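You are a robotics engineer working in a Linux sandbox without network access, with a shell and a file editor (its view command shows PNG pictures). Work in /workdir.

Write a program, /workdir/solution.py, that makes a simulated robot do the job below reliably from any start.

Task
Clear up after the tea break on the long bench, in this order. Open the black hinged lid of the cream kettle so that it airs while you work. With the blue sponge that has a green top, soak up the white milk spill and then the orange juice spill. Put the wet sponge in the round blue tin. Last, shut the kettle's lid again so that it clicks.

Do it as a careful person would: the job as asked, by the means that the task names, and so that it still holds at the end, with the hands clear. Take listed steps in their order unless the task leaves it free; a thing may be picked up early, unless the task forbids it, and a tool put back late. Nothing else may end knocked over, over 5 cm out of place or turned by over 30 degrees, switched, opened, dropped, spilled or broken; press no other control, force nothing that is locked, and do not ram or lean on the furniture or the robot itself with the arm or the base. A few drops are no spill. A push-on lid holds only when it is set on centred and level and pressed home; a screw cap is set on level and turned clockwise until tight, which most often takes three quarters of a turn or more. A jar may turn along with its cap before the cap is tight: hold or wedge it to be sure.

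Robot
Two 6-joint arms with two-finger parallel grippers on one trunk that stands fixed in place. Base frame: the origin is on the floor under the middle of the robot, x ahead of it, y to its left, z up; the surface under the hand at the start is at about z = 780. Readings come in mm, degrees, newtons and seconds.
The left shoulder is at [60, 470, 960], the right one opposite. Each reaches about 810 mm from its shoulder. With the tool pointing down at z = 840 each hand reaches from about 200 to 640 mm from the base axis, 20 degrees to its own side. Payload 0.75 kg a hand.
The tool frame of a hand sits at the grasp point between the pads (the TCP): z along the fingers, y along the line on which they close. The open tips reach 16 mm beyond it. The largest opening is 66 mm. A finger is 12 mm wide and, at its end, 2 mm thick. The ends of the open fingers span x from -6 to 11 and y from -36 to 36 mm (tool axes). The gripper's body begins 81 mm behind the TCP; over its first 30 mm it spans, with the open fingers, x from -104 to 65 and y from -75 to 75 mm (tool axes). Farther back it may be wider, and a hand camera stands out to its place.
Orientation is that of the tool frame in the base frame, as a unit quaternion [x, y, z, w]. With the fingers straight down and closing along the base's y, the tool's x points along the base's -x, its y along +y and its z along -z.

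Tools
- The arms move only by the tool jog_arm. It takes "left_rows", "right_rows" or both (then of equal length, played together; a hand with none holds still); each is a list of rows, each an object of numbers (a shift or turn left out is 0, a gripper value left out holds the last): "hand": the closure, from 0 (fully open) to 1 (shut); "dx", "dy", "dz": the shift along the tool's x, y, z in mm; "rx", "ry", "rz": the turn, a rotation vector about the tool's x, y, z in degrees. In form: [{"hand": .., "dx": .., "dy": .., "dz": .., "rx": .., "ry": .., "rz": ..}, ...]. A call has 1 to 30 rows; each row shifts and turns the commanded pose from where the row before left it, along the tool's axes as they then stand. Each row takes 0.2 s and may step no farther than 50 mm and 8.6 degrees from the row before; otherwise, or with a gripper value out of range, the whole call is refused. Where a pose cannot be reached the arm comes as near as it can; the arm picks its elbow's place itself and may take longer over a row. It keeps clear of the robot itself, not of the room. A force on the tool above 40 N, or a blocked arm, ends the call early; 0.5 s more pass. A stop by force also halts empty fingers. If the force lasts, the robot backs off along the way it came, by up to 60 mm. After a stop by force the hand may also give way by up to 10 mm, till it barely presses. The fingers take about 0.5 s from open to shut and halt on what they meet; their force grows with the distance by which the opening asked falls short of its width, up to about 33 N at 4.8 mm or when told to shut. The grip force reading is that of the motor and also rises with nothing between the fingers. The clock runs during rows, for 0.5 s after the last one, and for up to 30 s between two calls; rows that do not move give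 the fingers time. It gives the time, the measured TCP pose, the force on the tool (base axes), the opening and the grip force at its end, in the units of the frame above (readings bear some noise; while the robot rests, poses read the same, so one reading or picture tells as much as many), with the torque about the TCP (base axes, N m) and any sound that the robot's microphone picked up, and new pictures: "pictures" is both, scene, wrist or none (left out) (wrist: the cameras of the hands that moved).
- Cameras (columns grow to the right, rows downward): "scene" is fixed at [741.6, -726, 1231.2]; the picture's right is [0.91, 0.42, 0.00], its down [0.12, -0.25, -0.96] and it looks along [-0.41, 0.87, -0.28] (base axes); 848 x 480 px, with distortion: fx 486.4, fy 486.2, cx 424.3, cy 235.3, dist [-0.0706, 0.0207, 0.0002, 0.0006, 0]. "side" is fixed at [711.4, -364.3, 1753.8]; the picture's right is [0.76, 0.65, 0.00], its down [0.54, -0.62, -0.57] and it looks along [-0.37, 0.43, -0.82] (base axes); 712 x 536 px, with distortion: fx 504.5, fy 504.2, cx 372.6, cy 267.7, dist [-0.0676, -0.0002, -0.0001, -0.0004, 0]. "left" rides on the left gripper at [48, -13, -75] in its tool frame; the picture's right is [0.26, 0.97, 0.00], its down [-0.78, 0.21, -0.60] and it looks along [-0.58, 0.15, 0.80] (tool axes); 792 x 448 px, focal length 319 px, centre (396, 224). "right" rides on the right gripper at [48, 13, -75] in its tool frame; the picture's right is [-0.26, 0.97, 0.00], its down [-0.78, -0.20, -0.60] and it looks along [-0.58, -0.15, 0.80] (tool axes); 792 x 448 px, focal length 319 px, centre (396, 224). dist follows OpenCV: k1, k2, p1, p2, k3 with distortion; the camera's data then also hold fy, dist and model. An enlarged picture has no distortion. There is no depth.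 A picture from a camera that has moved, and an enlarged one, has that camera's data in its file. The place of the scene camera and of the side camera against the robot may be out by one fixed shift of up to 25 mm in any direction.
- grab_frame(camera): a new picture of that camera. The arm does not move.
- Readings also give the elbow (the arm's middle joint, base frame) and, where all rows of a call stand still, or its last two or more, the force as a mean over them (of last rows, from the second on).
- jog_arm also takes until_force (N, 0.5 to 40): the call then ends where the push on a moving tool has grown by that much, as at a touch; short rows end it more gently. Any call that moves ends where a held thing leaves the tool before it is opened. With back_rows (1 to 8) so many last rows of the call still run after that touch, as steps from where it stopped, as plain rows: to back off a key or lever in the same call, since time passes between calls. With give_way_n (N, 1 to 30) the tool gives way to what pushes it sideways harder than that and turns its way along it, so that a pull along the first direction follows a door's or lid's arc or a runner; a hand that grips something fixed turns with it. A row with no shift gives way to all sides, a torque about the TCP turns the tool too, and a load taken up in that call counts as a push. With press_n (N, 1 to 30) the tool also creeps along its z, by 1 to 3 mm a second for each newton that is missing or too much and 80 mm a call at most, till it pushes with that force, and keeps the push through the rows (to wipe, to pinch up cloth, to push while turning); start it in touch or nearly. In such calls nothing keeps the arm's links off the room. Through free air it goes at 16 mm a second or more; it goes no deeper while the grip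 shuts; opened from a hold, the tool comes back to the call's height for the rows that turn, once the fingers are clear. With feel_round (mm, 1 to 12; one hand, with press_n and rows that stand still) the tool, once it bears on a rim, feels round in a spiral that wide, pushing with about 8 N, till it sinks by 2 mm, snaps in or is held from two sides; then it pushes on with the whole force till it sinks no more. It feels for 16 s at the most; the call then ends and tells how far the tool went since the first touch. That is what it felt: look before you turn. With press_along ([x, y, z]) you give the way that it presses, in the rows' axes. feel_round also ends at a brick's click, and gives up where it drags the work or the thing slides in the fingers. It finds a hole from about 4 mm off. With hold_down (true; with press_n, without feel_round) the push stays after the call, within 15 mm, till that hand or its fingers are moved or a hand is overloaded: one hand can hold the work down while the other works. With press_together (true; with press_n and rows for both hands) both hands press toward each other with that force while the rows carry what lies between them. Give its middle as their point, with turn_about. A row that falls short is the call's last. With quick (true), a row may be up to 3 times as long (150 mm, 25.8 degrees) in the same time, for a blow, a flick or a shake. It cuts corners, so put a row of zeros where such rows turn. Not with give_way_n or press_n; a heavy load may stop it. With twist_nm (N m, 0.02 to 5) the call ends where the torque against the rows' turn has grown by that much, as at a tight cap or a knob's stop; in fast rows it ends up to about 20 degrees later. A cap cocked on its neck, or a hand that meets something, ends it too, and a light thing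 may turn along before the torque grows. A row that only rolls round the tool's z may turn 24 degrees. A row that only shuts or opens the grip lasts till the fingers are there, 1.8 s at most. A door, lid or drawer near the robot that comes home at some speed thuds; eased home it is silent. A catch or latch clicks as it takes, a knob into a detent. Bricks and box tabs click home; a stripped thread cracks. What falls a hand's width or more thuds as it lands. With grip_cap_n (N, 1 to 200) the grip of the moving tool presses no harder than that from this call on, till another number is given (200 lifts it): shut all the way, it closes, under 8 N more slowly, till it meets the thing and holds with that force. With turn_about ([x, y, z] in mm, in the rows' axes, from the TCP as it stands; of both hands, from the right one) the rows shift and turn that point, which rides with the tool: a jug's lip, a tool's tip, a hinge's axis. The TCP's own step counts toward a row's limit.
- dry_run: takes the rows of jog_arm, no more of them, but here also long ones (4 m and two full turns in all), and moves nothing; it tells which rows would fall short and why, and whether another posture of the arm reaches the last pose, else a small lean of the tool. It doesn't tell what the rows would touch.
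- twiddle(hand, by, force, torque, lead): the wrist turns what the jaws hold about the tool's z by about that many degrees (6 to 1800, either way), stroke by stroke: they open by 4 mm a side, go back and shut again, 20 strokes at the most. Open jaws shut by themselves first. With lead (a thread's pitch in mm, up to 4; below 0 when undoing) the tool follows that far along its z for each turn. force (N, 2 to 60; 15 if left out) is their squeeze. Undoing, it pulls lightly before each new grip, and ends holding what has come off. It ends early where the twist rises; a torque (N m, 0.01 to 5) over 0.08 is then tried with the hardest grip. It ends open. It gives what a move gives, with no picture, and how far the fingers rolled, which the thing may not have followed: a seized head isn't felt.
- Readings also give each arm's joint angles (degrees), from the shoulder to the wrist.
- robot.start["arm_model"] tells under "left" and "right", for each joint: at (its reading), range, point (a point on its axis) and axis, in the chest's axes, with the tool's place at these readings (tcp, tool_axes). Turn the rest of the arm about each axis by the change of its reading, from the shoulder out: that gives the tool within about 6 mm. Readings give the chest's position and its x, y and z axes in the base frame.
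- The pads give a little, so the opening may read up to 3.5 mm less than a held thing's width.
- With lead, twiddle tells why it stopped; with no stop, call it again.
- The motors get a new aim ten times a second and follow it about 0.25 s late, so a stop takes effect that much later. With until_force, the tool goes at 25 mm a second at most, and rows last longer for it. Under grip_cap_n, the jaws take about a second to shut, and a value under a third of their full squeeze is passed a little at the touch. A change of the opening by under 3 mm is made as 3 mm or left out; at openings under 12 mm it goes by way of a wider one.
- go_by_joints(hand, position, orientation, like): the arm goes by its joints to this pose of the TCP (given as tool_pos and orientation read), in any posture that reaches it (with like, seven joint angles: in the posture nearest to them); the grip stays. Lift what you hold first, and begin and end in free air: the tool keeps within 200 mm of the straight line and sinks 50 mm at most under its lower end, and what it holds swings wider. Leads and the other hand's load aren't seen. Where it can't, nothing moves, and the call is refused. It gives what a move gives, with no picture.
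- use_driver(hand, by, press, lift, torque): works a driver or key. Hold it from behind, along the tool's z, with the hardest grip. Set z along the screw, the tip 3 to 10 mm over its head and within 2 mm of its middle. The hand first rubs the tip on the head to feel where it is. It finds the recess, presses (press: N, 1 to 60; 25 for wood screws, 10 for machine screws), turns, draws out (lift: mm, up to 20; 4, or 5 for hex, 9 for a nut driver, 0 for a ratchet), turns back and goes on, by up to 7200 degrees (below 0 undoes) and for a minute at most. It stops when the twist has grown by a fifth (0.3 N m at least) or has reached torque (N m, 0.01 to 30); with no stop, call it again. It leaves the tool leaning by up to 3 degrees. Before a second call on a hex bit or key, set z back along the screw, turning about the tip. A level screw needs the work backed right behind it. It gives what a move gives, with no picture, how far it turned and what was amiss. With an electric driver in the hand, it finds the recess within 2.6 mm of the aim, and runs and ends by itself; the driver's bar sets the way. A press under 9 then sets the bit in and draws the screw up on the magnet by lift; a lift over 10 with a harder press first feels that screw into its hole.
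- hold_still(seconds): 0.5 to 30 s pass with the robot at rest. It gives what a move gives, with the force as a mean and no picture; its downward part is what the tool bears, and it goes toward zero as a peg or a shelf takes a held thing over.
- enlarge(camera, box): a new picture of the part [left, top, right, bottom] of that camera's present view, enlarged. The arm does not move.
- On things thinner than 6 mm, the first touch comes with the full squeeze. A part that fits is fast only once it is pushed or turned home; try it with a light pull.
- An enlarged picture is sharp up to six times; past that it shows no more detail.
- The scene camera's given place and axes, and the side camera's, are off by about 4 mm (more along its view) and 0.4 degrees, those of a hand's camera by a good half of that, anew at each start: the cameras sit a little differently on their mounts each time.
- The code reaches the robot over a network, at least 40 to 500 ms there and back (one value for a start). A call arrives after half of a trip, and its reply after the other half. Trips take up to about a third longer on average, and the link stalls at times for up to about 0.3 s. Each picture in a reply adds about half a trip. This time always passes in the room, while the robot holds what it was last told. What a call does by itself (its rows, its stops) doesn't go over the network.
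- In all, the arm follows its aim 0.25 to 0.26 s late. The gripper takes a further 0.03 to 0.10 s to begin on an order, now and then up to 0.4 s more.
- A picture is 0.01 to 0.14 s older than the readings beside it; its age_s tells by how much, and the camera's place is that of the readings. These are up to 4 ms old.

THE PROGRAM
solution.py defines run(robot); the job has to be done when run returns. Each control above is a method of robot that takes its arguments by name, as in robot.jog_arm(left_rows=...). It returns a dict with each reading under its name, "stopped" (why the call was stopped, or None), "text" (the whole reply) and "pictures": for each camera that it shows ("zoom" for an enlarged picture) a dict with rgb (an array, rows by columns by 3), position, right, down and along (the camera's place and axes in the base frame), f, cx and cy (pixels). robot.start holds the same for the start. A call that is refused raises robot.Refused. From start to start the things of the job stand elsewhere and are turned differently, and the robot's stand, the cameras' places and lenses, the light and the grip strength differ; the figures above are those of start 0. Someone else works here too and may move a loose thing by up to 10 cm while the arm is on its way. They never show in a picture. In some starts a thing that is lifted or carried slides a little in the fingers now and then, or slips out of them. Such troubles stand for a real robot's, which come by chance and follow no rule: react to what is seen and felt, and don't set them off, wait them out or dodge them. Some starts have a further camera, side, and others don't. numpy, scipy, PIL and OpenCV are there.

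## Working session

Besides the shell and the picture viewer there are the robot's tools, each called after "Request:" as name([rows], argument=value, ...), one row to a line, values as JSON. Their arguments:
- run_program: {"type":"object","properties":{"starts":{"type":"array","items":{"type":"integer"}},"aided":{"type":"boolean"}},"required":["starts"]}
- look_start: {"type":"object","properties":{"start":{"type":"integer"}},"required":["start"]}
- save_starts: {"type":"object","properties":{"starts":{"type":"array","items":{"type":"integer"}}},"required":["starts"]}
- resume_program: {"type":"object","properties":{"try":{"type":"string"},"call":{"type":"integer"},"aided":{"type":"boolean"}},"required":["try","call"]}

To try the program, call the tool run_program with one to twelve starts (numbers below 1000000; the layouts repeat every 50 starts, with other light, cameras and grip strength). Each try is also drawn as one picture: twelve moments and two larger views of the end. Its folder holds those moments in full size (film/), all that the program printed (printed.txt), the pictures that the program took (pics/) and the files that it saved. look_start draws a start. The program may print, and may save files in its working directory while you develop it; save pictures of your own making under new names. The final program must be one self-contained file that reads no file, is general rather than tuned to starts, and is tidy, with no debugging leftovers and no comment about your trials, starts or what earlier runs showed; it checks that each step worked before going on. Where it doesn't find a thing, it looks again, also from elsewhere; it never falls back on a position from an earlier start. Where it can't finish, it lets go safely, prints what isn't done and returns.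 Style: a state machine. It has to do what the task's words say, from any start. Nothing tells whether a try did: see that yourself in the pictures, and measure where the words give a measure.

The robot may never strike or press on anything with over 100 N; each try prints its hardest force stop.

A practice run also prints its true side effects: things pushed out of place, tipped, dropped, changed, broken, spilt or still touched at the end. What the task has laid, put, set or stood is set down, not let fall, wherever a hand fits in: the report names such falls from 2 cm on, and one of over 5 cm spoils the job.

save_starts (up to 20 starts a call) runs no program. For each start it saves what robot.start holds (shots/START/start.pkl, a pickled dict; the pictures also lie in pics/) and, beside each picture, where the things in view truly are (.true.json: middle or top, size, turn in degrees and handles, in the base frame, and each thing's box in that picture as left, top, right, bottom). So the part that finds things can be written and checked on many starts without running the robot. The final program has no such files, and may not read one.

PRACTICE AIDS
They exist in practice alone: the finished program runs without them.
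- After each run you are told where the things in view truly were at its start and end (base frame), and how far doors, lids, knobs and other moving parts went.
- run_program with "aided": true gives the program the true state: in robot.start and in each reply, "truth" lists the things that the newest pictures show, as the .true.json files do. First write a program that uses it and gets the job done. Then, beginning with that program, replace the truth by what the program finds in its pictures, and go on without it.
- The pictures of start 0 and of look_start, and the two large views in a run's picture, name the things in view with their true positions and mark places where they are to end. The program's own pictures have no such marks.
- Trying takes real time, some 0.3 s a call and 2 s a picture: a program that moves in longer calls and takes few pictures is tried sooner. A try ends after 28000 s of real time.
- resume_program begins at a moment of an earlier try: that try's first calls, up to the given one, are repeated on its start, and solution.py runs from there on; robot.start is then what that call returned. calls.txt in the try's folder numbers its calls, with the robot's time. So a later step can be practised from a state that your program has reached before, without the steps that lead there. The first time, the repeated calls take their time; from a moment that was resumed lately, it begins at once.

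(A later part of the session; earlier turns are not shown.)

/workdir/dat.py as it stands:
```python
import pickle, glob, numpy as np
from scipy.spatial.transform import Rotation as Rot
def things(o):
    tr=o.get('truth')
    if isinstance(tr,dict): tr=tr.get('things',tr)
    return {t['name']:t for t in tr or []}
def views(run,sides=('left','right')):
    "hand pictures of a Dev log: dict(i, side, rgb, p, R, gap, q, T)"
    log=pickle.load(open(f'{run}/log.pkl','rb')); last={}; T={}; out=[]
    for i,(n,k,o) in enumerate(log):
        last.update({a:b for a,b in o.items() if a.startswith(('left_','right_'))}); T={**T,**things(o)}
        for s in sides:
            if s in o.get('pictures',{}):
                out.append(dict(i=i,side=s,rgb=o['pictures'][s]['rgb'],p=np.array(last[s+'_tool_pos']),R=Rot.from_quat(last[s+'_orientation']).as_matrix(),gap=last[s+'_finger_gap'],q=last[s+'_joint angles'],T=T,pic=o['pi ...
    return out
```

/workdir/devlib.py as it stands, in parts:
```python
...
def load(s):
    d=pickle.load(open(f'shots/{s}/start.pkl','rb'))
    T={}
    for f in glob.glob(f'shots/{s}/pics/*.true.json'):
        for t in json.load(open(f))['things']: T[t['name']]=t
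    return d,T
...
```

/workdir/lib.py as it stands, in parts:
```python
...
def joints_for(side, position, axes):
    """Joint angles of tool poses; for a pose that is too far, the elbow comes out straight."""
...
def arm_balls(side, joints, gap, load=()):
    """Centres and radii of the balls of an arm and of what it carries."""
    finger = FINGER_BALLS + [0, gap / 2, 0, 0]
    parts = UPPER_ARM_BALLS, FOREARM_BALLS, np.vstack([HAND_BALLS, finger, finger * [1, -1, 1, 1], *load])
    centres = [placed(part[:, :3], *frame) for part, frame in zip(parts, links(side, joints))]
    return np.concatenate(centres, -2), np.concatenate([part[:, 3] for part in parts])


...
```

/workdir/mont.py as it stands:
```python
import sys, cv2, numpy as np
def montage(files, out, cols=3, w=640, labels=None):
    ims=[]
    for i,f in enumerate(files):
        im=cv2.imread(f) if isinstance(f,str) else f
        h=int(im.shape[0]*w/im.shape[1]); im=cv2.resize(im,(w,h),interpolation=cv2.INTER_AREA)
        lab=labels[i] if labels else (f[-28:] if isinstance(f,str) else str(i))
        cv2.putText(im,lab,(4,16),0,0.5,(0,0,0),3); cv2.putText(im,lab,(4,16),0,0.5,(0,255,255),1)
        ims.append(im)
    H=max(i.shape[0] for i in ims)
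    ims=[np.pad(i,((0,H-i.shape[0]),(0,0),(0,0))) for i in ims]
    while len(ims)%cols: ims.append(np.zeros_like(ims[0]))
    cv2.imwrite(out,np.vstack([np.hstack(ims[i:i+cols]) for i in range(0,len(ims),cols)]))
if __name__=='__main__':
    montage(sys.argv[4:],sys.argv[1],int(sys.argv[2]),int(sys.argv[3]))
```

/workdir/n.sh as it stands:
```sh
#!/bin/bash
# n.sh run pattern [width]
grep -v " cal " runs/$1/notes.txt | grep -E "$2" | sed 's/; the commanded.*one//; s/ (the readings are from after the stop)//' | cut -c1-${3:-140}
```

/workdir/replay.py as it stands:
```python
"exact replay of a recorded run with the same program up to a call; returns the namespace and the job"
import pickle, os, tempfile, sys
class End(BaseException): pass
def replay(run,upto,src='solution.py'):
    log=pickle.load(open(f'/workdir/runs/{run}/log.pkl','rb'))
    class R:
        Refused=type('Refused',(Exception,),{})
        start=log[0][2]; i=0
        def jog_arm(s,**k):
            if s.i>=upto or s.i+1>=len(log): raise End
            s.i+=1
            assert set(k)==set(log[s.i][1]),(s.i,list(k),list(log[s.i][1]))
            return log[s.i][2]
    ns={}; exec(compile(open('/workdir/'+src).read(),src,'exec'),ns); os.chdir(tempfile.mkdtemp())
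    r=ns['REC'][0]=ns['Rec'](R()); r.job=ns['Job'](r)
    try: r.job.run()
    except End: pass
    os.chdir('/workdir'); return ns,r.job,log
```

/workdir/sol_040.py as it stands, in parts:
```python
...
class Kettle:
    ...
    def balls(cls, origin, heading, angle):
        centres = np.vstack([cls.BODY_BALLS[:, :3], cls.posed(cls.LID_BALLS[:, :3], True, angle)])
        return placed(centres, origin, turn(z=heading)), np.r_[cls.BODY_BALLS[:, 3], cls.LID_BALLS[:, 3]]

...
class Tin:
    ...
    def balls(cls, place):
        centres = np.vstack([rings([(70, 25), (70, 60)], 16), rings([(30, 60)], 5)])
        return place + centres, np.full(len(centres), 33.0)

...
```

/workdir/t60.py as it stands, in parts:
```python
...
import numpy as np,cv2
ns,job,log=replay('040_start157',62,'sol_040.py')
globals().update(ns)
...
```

```bash
cd /workdir; cat t54.py; cat t45.py; ./n.sh 040_start153 '\| lid|tin \[|low|drawn off|over' 220 | tail -14; python t45.py 040_start153 97 108; cat src/e_kettle.py
```

```text
from replay import *
import numpy as np
np.set_printoptions(precision=1,suppress=True,linewidth=200)
ns,job,log=replay('038_start100',99,'sol_038.py')
g=type('N',(),ns); arm=job.arms['right']; print('offsets',arm.offsets,job.arms['left'].offsets,'kettle',job.room.kettle,'tin',job.room.tin)
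T={}
for e in log[:100]:
    tr=e[2].get('truth'); tr=tr.get('things',tr) if isinstance(tr,dict) else tr
    T.update({t['name']:t for t in tr or []})
k=T['kettle']; h=k['yaw']+180; c=np.array(k['centre'],float)+ns['turn'](z=h)@[28,0,0]; c[2]=780; print('true',c,h,T['kettle lid'])
for i in range(99,111):
    o=log[i][2]; q=ns['joints_for']('right',np.array(o['right_tool_pos']),ns['Rotation'].from_quat(o['right_orientation']).as_matrix())
    tr=o.get('truth'); tr=tr.get('things',tr) if isinstance(tr,dict) else tr; L=[t['now'] for t in tr or [] if t['name']=='kettle lid']
    r=''
    for off,(K,H) in ((arm.offsets,(job.room.kettle[:3],job.room.kettle[3])),(0,(c,h))):
        C,R=ns['arm_balls']('right',q+off,66); B,Br=ns['Kettle'].balls(K,H,82); d=np.linalg.norm(C[:,None]-B,axis=-1)-R[:,None]-Br; a,b=np.unravel_index(d.argmin(),d.shape)
        r+=f' | gap {d.min():.1f} armball {a} {C[a]} kball {b}/{len(B)} {B[b]}'
    print(i,L,r)
from kd import *
import sys
run,a,b=sys.argv[1],int(sys.argv[2]),int(sys.argv[3]); log=pickle.load(open(f'runs/{run}/log.pkl','rb'))
for i in range(a,b):
    n,k,o=log[i]
    if n!='jog_arm': print(i,n); continue
    side='left' if 'left_rows' in k else 'right'
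    R=Rot.from_quat(o[side+'_orientation']).as_matrix(); T=things(o); d=sum(np.array([r.get(x,0) for x in('dx','dy','dz')]) for r in k[side+'_rows'])
    print(i,side[0],len(k[side+'_rows']),'cmd',R@d,'pos',np.array(o[side+'_tool_pos']),joints_for(side,np.array(o[side+'_tool_pos']),R),o[side+'_finger_gap'],'F',o[side+'_force'],T.get('biscuit tin',{}).get('centre',''),T.get('sponge',{}).get('centre',''),'STOP'*bool(o['stopped']))
[13] 28s drawn [54.3 4.9 208.5] 2.66 0.82 | lid 2.90 [0 -1 0] 0
[25] 51s knob 23.00 | lid 2.80 [0 -1 0] 0
[27] 53s trial 0.76 0.60 | lid 16.40 [0 0 0] 0
[28] 58s swung | lid 78.20 [2 -4 0] 3
[33] 68s tinfit [603.7 -58 775.1 -1.6 -1.9 0.4] 0.85 117 | lid 81.90 [2 -4 0] 3
[75] 212s over [369.7 101.7 780 ] 60 
[77] 235s low [371 110 812] 
[100] 283s tin [582.7 -90.5 780 ] [590 -89 822] 22.95 [42.3 58.8 43.3 -30.4 63.5 92.2] 
[107] 306s low 22.95 [586.4 -96.1 780 ] miss [1.5 0.7 1.7] aim [15.5 -18.5 40.6] [15 -20 42] | lid 82.00 [1 -8 0] 7
[112] 312s risen 0.79 33882 [610 -100 800] | lid 82.00 [0 -9 0] 8
[115] 316s drawn off [610 -100 800] [590 -89 822] 
[126] 351s knob 23.00 | lid 81.80 [0 -9 0] 8
[127] 355s lowered | lid 5.00 [1 -9 0] 8
[138] 374s pressed 9 | lid -0.00 [1 -9 0] 8
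97 r 2 cmd [0. 0. 0.] pos [382.7  96.7 815.2] [59.9 51.2 61.6  2.4 35.9  0.3] 53.4 F [0.8, 1.6, 5.4] [590.0, -89.0, 822.0] [385.0, 101.0, 796.0] 
98 r 5 cmd [ 3.7  8.4 65.6] pos [382.5  97.3 849.1] [59.8 48.3 60.3  2.8 39.9  0.1] 51.8 F [0.6, 0.4, -9.0] [590.0, -89.0, 822.0] [385.0, 102.0, 828.0] 
99 r 4 cmd [0. 0. 0.] pos [382.6  97.4 850.8] [59.8 48.1 60.4  2.9 39.8  0. ] 51.8 F [-0.1, 0.7, -8.2] [590.0, -89.0, 822.0] [386.0, 102.0, 829.0] 
100 r 2 cmd [0. 0. 0.] pos [383.   97.4 851.3] [59.8 48.  60.4  2.8 39.8  0.1] 51.8 F [0.7, 0.9, -8.3] [590.0, -89.0, 822.0] [386.0, 102.0, 830.0] 
101 r 15 cmd [  10.3 -298.3   27.5] pos [604.7 -97.2 952.4] [ 41.4  48.5  42.1 -26.9  62.4  91.2] 51.8 F [-19.8, -18.2, -4.5] [590.0, -89.0, 822.0] [614.0, -94.0, 939.0] 
102 l 23 cmd [ -61.4  -46.2 -204.4] pos [ 287.1  219.9 1089.6] [-70.7 -28.1 128.7  56.7  52.1  59.4] 65.9 F [-0.5, 0.0, 7.4] [590.0, -89.0, 822.0] [615.0, -95.0, 939.0] 
103 l 1 cmd [0. 0. 0.] pos [ 286.4  219.  1089. ] [-70.8 -28.1 128.8  56.7  51.9  59.6] 65.9 F [0.1, 0.7, 6.2] [590.0, -89.0, 822.0] [615.0, -95.0, 939.0] 
104 r 1 cmd [ 0.9 -1.9 -0.4] pos [606.5 -99.6 951.7] [ 41.3  48.9  41.5 -27.6  63.   91.5] 51.8 F [-22.2, -18.7, -3.7] [590.0, -89.0, 822.0] [616.0, -97.0, 939.0] 
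105 r 11 cmd [-16.  -11.8 -96.1] pos [ 597.7 -104.7  859.3] [ 41.3  56.2  42.9 -27.1  62.5  90.8] 51.8 F [-5.7, -3.8, 2.9] [590.0, -89.0, 822.0] [606.0, -104.0, 846.0] 
106 r 2 cmd [ -2.9  -5.9 -17.1] pos [ 594.5 -110.2  841. ] [ 41.3  57.5  43.6 -27.7  62.8  91.5] 51.8 F [-11.0, -9.0, 2.0] [590.0, -89.0, 822.0] [603.0, -110.0, 828.0] 
107 r 1 cmd [ 2.3  3.2 -1.5] pos [ 596.3 -109.3  835.6] [ 41.2  58.8  41.9 -27.1  63.3  90.8] 51.8 F [-22.1, -17.7, 1.8] [590.0, -89.0, 822.0] [605.0, -109.0, 822.0] 


# ---------------------------------------------------------------- the kettle

def spouted(radius, tip, z):
    """A ring that bulges out to the spout's tip."""
    bulge = np.exp(-(wrapped(np.arange(0, 360, 3.0)) / 18) ** 2)[:, None]
    return ring(1, 0, 120) * (radius + (tip - radius) * bulge) + UP * z


class Kettle:
    """Axis at the origin, spout toward +x, heights over the bench."""
    PERIOD, SHEEN = 360.0, 0.0
    HINGE = np.array([-58.5, 0.0, 199.0])
    KNOB = np.array([14.5, 0.0, 222.0])
    RIM, LID_FRONT = 196.0, 42.0
    BODY = rings([(76, 11), (78, 22), (68, 90), (62.5, 165)])
    BAND, LIP = spouted(58, 77, 192), spouted(58.7, 80, 195.5)
    LID = np.minimum(rings([(57.5, 197.5), (58.5, 199), (57, 201), (46.8, 204.8), (23.4, 208.7)]), [LID_FRONT, 999, 999])
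    HEAD = rings([(8.3, 217), (11.3, 220.2), (11.3, 223.8), (8.3, 227)], 36, 13.5)
    CREAM = unit(np.array([1.0, 0.7, 0.0]))
    BODY_BALLS = np.array([(0, 0, 25, 80), (0, 0, 85, 72), (0, 0, 138, 66), (62, 0, 180, 22), (-80, 0, 172, 22),
                           (-112, 0, 165, 22), (-120, 0, 125, 22), (-116, 0, 85, 22), (-95, 0, 45, 24)]
                          + [(*point, 22) for point in ring(40, 180, 10)], float)
    LID_BALLS = np.array([(*point, 13) for point in np.minimum(ring(47, 201, 14), [30, 999, 999])]
                         + [(0, 0, 202, 18), (*KNOB, 13)], float)

    @classmethod
    def posed(cls, points, moving, angle):
        return np.where(np.reshape(moving, (-1, 1)), (points - cls.HINGE) @ turn(y=-angle).T + cls.HINGE, points)

    @classmethod
    def edges(cls, fit):
        eye = fit.eye()
        lid_eye = cls.posed(eye, True, -fit.angle)[0]

        def clear_of_lid(points):
            points = cls.posed(points, True, -fit.angle)
            share = (cls.HINGE[2] - points[:, 2]) / (lid_eye[2] - points[:, 2])
            cross = points + share[:, None] * (lid_eye - points)
            return (share < 0) | (share > 1) | (np.hypot(*cross[:, :2].T) > 58) | (cross[:, 0] > cls.LID_FRONT + 1)

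        parts = []
        points, normals = fit.outline(cls.BODY)
        cross = points + (eye - points) * ((cls.RIM - points[:, 2]) / (eye[2] - points[:, 2]))[:, None]
        beside_rim = np.hypot(*cross[:, :2].T) > 59 + 22 * np.exp(-(bearing(cross.T) / 18) ** 2)
        keep = (points[:, 2] < 160) & clear_of_lid(points) & beside_rim
        parts.append((points[keep], normals[keep], cls.CREAM, False))
        outward = unit(np.cross(np.roll(cls.BAND, -1, 0) - np.roll(cls.BAND, 1, 0), UP))
        sight = unit(eye - cls.BAND)
        flare = np.clip(np.hypot(*cls.BAND[:, :2].T) - 57, 0, None) / 30
        facing = (sight * outward).sum(1) - flare * sight[:, 2]
        keep = (facing > 0.25) & (cls.BAND[:, 0] > -50)
        parts.append((cls.BAND[keep], fit.curve(cls.BAND, UP)[keep], cls.CREAM, False))
        keep = (facing < 0) & clear_of_lid(cls.LIP)
        parts.append((cls.LIP[keep], fit.curve(cls.LIP, outward)[keep], np.zeros(3), False))
        for cloud in (cls.LID, cls.HEAD):
            points, normals = fit.outline(cls.posed(cloud, True, fit.angle), 4.0)
            keep = clear_of_lid(points) if cloud is cls.HEAD else np.ones(len(points), bool)
            parts.append((cls.posed(points, True, -fit.angle)[keep], normals[keep], np.zeros(3), True))
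        return joined(parts)

    @classmethod
    def balls(cls, origin, heading, angle):
        centres = np.vstack([cls.BODY_BALLS[:, :3], cls.posed(cls.LID_BALLS[:, :3], True, angle)])
        return placed(centres, origin, turn(z=heading)), np.r_[cls.BODY_BALLS[:, 3], cls.LID_BALLS[:, 3]]

    @classmethod
    def search(cls, view, angles):
        """The best fit anywhere on the bench: a dark top on a bright body on a dark ground."""
        flank = np.vstack([arc(radius, z, 55, 5) for radius, z in ((76, 30), (69, 85), (64, 140), (60, 180))])
        patches = (flank, view.bright), (arc(93, 0, 90, 10), ~view.bright), (rings([(22, 203), (44, 203)], 9), ~view.bright)
        places = bench_grid(10.0)
        errors = [(x, y, 0) for x in (-4, 0, 4) for y in (-4, 0, 4)]
        scores = np.array([view.likeness(places, patches, error) for error in errors])
        states = []
        for i in peaks(places, scores.max(0), 60.0, 3):
            states += [[*places[i], heading, *errors[scores[:, i].argmax()][:2], angle]
                       for heading in range(0, 360, 30) for angle in angles]
        return best_fit(view, cls, states)

    @classmethod
    def near(cls, view, state, angles, believed):
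        """The best fit near this state. From above the open mouth looks much like the shut lid, so belief counts too."""
        rough = [best_fit(view, cls, scattered([*state, angle], 14)) for angle in angles]
        fits = [best_fit(view, cls, scattered(fit.state, 12, 0.5), 2.0) for fit in rough]
        return max(fits, key=lambda fit: fit.match + 0.07 * (abs(fit.angle - believed) < 45))

    @classmethod
    def knob_pose(cls, angle, back=0.0):
        """The grip on the knob, closing along the hinge; the hand leans over as the lid rises."""
        axes = tool_axes(180, -min(65.0, 10 + 0.7 * angle))
        return cls.posed(cls.KNOB, True, angle)[0] - (8 + back) * axes[:, 2], axes

    @classmethod
    def spout_pose(cls, facing, back=0.0, lever=0.0):
        """Fingertips in the spout, under the lid's front edge; `lever` rocks them over the spout's lip."""
        axes = turn(y=22) @ tool_axes(facing, 8)
        position = np.array([43.5, 0.0, 186.0]) - axes @ FINGERTIP - back * axes[:, 2]
        lip = np.array([69.0, 0.0, cls.RIM])
        return lip + turn(y=lever) @ (position - lip) + [lever / 4.5, 0, 0], turn(y=lever) @ axes
```

```bash
cd /workdir; cat > t61.py <<'E'
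from replay import *
import numpy as np
np.set_printoptions(precision=1,suppress=True,linewidth=200)
ns,job,log=replay('040_start153',104,'sol_040.py')
arm=job.arms['right']; print('offsets',arm.offsets,job.arms['left'].offsets,'kettle',job.room.kettle,'tin',job.room.tin)
T={}
for i,e in enumerate(log[:116]):
    tr=e[2].get('truth'); tr=tr.get('things',tr) if isinstance(tr,dict) else tr
    new={t['name']:t for t in tr or []}
    if 'kettle' in new and i>30: print(i,new['kettle']['centre'],new['kettle']['yaw'],end='; ')
    if i<=100: T.update(new)
print()
k=T['kettle']; h=k['yaw']+180; c=np.array(k['centre'],float)+ns['turn'](z=h)@[28,0,0]; c[2]=780; print('true',c,h)
for i in range(100,116):
    o=log[i][2]; r=''
    for side in ('right','left'):
        q=ns['joints_for'](side,np.array(o[side+'_tool_pos']),ns['Rotation'].from_quat(o[side+'_orientation']).as_matrix())
        for off,(K,H) in ((job.arms[side].offsets,(c,h)),):
            C,R=ns['arm_balls'](side,q+off,66); B,Br=ns['Kettle'].balls(K,H,82); d=np.linalg.norm(C[:,None]-B,axis=-1)-R[:,None]-Br; a,b=np.unravel_index(d.argmin(),d.shape)
            r+=f' | {side[0]} gap {d.min():.1f} armball {a} {C[a]} kball {b}/{len(B)} {B[b]}'
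    print(i,r)
E
python t61.py
```

```text
offsets [ 0.4  0.3  0.3 -2.9  0.7  1. ] [ 0.2  0.  -0.5 -3.6 -0.6  0.6] kettle [ 327.4 -312.7  780.    94.     0.     0.    82.2] tin [586.4 -96.1 780. ]
31 [332.0, -335.0, 878.0] -87.0; 32 [332.0, -335.0, 878.0] -87.0; 33 [332.0, -335.0, 878.0] -87.0; 34 [332.0, -335.0, 878.0] -87.0; 35 [332.0, -335.0, 878.0] -87.0; 36 [332.0, -335.0, 878.0] -87.0; 37 [332.0, -335.0, 878.0] -87.0; 38 [332.0, -335.0, 878.0] -87.0; 39 [332.0, -335.0, 878.0] -87.0; 40 [332.0, -335.0, 878.0] -87.0; 41 [332.0, -335.0, 878.0] -87.0; 42 [332.0, -335.0, 878.0] -87.0; 43 [332.0, -335.0, 878.0] -87.0; 44 [332.0, -335.0, 878.0] -87.0; 45 [332.0, -335.0, 878.0] -87.0; 46 [332.0, -335.0, 878.0] -87.0; 47 [332.0, -335.0, 878.0] -87.0; 48 [332.0, -335.0, 878.0] -87.0; 49 [332.0, -335.0, 878.0] -87.0; 50 [332.0, -335.0, 878.0] -87.0; 51 [332.0, -335.0, 878.0] -87.0; 52 [332.0, -335.0, 878.0] -87.0; 53 [332.0, -335.0, 878.0] -87.0; 54 [332.0, -335.0, 878.0] -87.0; 55 [332.0, -335.0, 878.0] -87.0; 56 [332.0, -335.0, 878.0] -87.0; 57 [332.0, -335.0, 878.0] -87.0; 58 [332.0, -335.0, 878.0] -87.0; 59 [332.0, -335.0, 878.0] -87.0; 60 [332.0, -335.0, 878.0] -87.0; 61 [332.0, -335.0, 878.0] -87.0; 62 [332.0, -335.0, 878.0] -87.0; 63 [332.0, -335.0, 878.0] -87.0; 64 [332.0, -335.0, 878.0] -87.0; 65 [332.0, -335.0, 878.0] -87.0; 66 [332.0, -335.0, 878.0] -87.0; 67 [332.0, -335.0, 878.0] -87.0; 68 [332.0, -335.0, 878.0] -87.0; 69 [332.0, -335.0, 878.0] -87.0; 70 [332.0, -335.0, 878.0] -87.0; 71 [332.0, -335.0, 878.0] -87.0; 72 [332.0, -335.0, 878.0] -87.0; 73 [332.0, -335.0, 878.0] -87.0; 74 [332.0, -335.0, 878.0] -87.0; 75 [332.0, -335.0, 878.0] -87.0; 76 [332.0, -335.0, 878.0] -87.0; 77 [332.0, -335.0, 878.0] -87.0; 78 [332.0, -335.0, 878.0] -87.0; 79 [332.0, -335.0,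 878.0] -87.0; 80 [332.0, -335.0, 878.0] -87.0; 81 [332.0, -335.0, 878.0] -87.0; 82 [332.0, -335.0, 878.0] -87.0; 83 [332.0, -335.0, 878.0] -87.0; 84 [332.0, -335.0, 878.0] -87.0; 85 [332.0, -335.0, 878.0] -87.0; 88 [332.0, -335.0, 878.0] -87.0; 89 [332.0, -335.0, 878.0] -87.0; 90 [332.0, -335.0, 878.0] -87.0; 91 [332.0, -335.0, 878.0] -87.0; 92 [332.0, -335.0, 878.0] -87.0; 93 [332.0, -335.0, 878.0] -87.0; 94 [332.0, -335.0, 878.0] -87.0; 95 [332.0, -335.0, 878.0] -87.0; 96 [332.0, -335.0, 878.0] -87.0; 97 [332.0, -335.0, 878.0] -87.0; 98 [332.0, -335.0, 878.0] -87.0; 99 [332.0, -335.0, 878.0] -87.0; 100 [332.0, -335.0, 878.0] -87.0; 101 [332.0, -335.0, 878.0] -87.0; 102 [332.0, -335.0, 878.0] -87.0; 103 [332.0, -335.0, 878.0] -87.0; 104 [332.0, -335.0, 878.0] -87.0; 105 [331.0, -339.0, 878.0] -83.0; 106 [331.0, -339.0, 878.0] -83.0; 107 [331.0, -339.0, 878.0] -83.0; 108 [331.0, -339.0, 878.0] -83.0; 109 [330.0, -339.0, 878.0] -82.0; 110 [330.0, -339.0, 878.0] -82.0; 111 [330.0, -340.0, 878.0] -82.0; 112 [330.0, -340.0, 878.0] -82.0; 113 [330.0, -340.0, 878.0] -82.0; 114 [330.0, -340.0, 878.0] -82.0; 115 [330.0, -340.0, 878.0] -82.0; 
true [ 330.5 -307.   780. ] 93.0
100  | r gap 102.6 armball 4 [ 206.6 -266.  1119.4] kball 21/35 [ 296.4 -357.2 1066.2] | l gap 679.2 armball 44 [ 297.1  420.6 1241. ] kball 3/35 [ 327.3 -245.1  960. ]
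101  | r gap 30.5 armball 4 [ 263.8 -322.6 1112.9] kball 21/35 [ 296.4 -357.2 1066.2] | l gap 679.1 armball 44 [ 297.2  420.5 1240.9] kball 3/35 [ 327.3 -245.1  960. ]
102  | r gap 30.0 armball 4 [ 264.2 -322.6 1112.3] kball 21/35 [ 296.4 -357.2 1066.2] | l gap 428.4 armball 33 [ 297.9  187.7 1102. ] kball 3/35 [ 327.3 -245.1  960. ]
103  | r gap 30.0 armball 4 [ 264.2 -322.6 1112.3] kball 21/35 [ 296.4 -357.2 1066.2] | l gap 427.3 armball 33 [ 296.9  186.6 1101.3] kball 3/35 [ 327.3 -245.1  960. ]
104  | r gap 28.9 armball 4 [ 264.8 -322.1 1110.8] kball 21/35 [ 296.4 -357.2 1066.2] | l gap 426.8 armball 33 [ 296.9  186.5 1100.3] kball 3/35 [ 327.3 -245.1  960. ]
105  | r gap 15.5 armball 4 [ 277.7 -310.6 1078. ] kball 21/35 [ 296.4 -357.2 1066.2] | l gap 426.6 armball 33 [ 296.9  186.4 1099.7] kball 3/35 [ 327.3 -245.1  960. ]
106  | r gap 15.5 armball 4 [ 279.6 -308.8 1072.1] kball 21/35 [ 296.4 -357.2 1066.2] | l gap 426.8 armball 33 [ 296.8  186.6 1099.6] kball 3/35 [ 327.3 -245.1  960. ]
107  | r gap 15.5 armball 4 [ 281.9 -307.8 1065.3] kball 21/35 [ 296.4 -357.2 1066.2] | l gap 426.8 armball 33 [ 296.8  186.6 1099.6] kball 3/35 [ 327.3 -245.1  960. ]
108  | r gap 15.4 armball 4 [ 282.1 -307.8 1064.8] kball 21/35 [ 296.4 -357.2 1066.2] | l gap 426.7 armball 33 [ 296.8  186.6 1099.5] kball 3/35 [ 327.3 -245.1  960. ]
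109  | r gap 14.3 armball 4 [ 280.4 -309.6 1070.7] kball 21/35 [ 296.4 -357.2 1066.2] | l gap 426.7 armball 33 [ 296.9  186.6 1099.2] kball 3/35 [ 327.3 -245.1  960. ]
110  | r gap 14.3 armball 4 [ 280.5 -309.7 1070.6] kball 21/35 [ 296.4 -357.2 1066.2] | l gap 426.6 armball 33 [ 296.9  186.6 1099.1] kball 3/35 [ 327.3 -245.1  960. ]
111  | r gap 14.1 armball 4 [ 279.5 -310.6 1073.8] kball 21/35 [ 296.4 -357.2 1066.2] | l gap 426.6 armball 33 [ 296.9  186.6 1099. ] kball 3/35 [ 327.3 -245.1  960. ]
112  | r gap 14.2 armball 4 [ 279.3 -310.6 1074. ] kball 21/35 [ 296.4 -357.2 1066.2] | l gap 426.6 armball 33 [ 296.8  186.6 1099. ] kball 3/35 [ 327.3 -245.1  960. ]
113  | r gap 14.5 armball 4 [ 277.  -312.9 1081.1] kball 21/35 [ 296.4 -357.2 1066.2] | l gap 426.6 armball 33 [ 296.8  186.6 1098.8] kball 3/35 [ 327.3 -245.1  960. ]
114  | r gap 14.7 armball 4 [ 277.  -312.6 1080.8] kball 21/35 [ 296.4 -357.2 1066.2] | l gap 426.6 armball 33 [ 296.8  186.6 1098.8] kball 3/35 [ 327.3 -245.1  960. ]
115  | r gap 25.2 armball 4 [ 267.2 -322.  1107. ] kball 21/35 [ 296.4 -357.2 1066.2] | l gap 426.4 armball 33 [ 296.8  186.5 1098.7] kball 3/35 [ 327.3 -245.1  960. ]
```

```bash
cd /workdir; cat kd.py | head -30; cat > t62.py <<'E'
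from kd import *
import cv2,json
ims=[]
for run,cam,side in (('040_start157','scene','right'),('040_start157','side','right'),('040_start153','scene','right'),('040_start157','scene','left'),('040_start137','scene','right'),('040_start128','scene','right')):
    log=pickle.load(open(f'runs/{run}/log.pkl','rb')); o=log[0][2]; p=o['pictures'][cam]
    q=joints_for(side,np.array(o[side+'_tool_pos']),Rot.from_quat(o[side+'_orientation']).as_matrix())
    C,R=arm_balls(side,q,66); A=np.array([p['right'],p['down'],p['along']])
    def px(P):
        c=(P-p['position'])@A.T; x=c[:,:2]/c[:,2:]; r2=(x**2).sum(1,keepdims=True); d=p.get('dist',[0,0])
        return x*(1+d[0]*r2+d[1]*r2**2)*p['f']+[p['cx'],p['cy']],c[:,2]
    uv,z=px(C); e=px(np.array([o[side+'_elbow']]))[0][0]; k=4
    im=cv2.resize((255*(p['rgb'][...,::-1]/255)**.55).astype(np.uint8),None,fx=k,fy=k,interpolation=cv2.INTER_CUBIC)
    for u,zz,r in list(zip(uv,z,R))[:16]: cv2.circle(im,np.int32(u*k+k/2),int(p['f']*r/zz*k),(0,255,0),1)
    im=cv2.copyMakeBorder(im,260,260,260,260,0); a=np.int32(e*k)
    ims.append(im[a[1]:a[1]+520,a[0]:a[0]+520])
cv2.imwrite('v/a.png',np.vstack([np.hstack(ims[:3]),np.hstack(ims[3:])]))
E
python t62.py
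```

```text
from lib import *
from dat import *
from mont import montage
from devlib import load
np.set_printoptions(precision=1,suppress=True,linewidth=200)
class FakeArm:
    def __init__(s,side,rgb): s.side=side; s.camera=Camera(side); s.camera.calibrate(rgb); s.offsets=np.zeros(6)
    joints=property(lambda s:s.motors+s.offsets); position=property(lambda s:pose_of(s.side,s.joints)[0]); axes=property(lambda s:pose_of(s.side,s.joints)[1])
    def view(s,v): s.motors=joints_for(s.side,v['p'],v['R']); s.gap=v['gap']; return View(s,v['rgb'])
def arms_of(V): return {side:FakeArm(side,[a for a in V if a['side']==side][0]['rgb']) for side in SIDES}
def sview(s,side):
    d,T=load(s); rgb=d['pictures'][side]['rgb']
    return FakeArm(side,rgb).view(dict(rgb=rgb,p=np.array(d[side+'_tool_pos']),R=Rot.from_quat(d[side+'_orientation']).as_matrix(),gap=66)),rgb,T
def ktruth(T):
    k=T['kettle']; h=k['yaw']+180; c=np.array(k['centre'],float)+turn(z=h)@[28,0,0]
    return [c[0],c[1],780,h,0,0,T['kettle lid']['now']]
def gam(rgb,g=.65): return (255*(rgb[...,::-1]/255)**g).astype(np.uint8)
def draw(f,rgb,zoom=1):
    im=cv2.resize(gam(rgb),None,fx=zoom,fy=zoom,interpolation=cv2.INTER_CUBIC)
    pts,mv,n,t,found,w=f.edges(3); uv=t-found[:,None]*n
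    for a,b,c in zip(uv,found,w):
        cv2.circle(im,np.int32((a+.5)*zoom*16-8),12,(0,255,0) if abs(b)<1.3 and c>.5 else (0,0,255),-1,cv2.LINE_AA,4)
    return im
def crop(im,f,zoom,size=200):
    u,v=(f.pixels(np.array([[0,0,30.]]))[0]*zoom).astype(int); im=np.pad(im,((2000,2000),(2000,2000),(0,0))); s=size*zoom//2
    return im[v+2000-s:v+2000+s,u+2000-s:u+2000+s]Traceback (most recent call last):
  File "/workdir/t62.py", line 16, in <module>
    cv2.imwrite('v/a.png',np.vstack([np.hstack(ims[:3]),np.hstack(ims[3:])]))
                          ~~~~~~~~~^^^^^^^^^^^^^^^^^^^^^^^^^^^^^^^^^^^^^^^^^
    return _nx.concatenate(arrs, 0, dtype=dtype, casting=casting)
           ~~~~~~~~~~~~~~~^^^^^^^^^^^^^^^^^^^^^^^^^^^^^^^^^^^^^^^
ValueError: all the input array dimensions except for the concatenation axis must match exactly, but along dimension 1, the array at index 0 has size 1124 and the array at index 1 has size 1560
```

```bash
cd /workdir; sed -i 's/im=cv2.copyMakeBorder(im,260,260,260,260,0); a=np.int32(e\*k)/im=cv2.copyMakeBorder(im,1260,1260,1260,1260,0); a=np.int32(e*k)+1000/' t62.py; python t62.py
```

```text
(no output)
```

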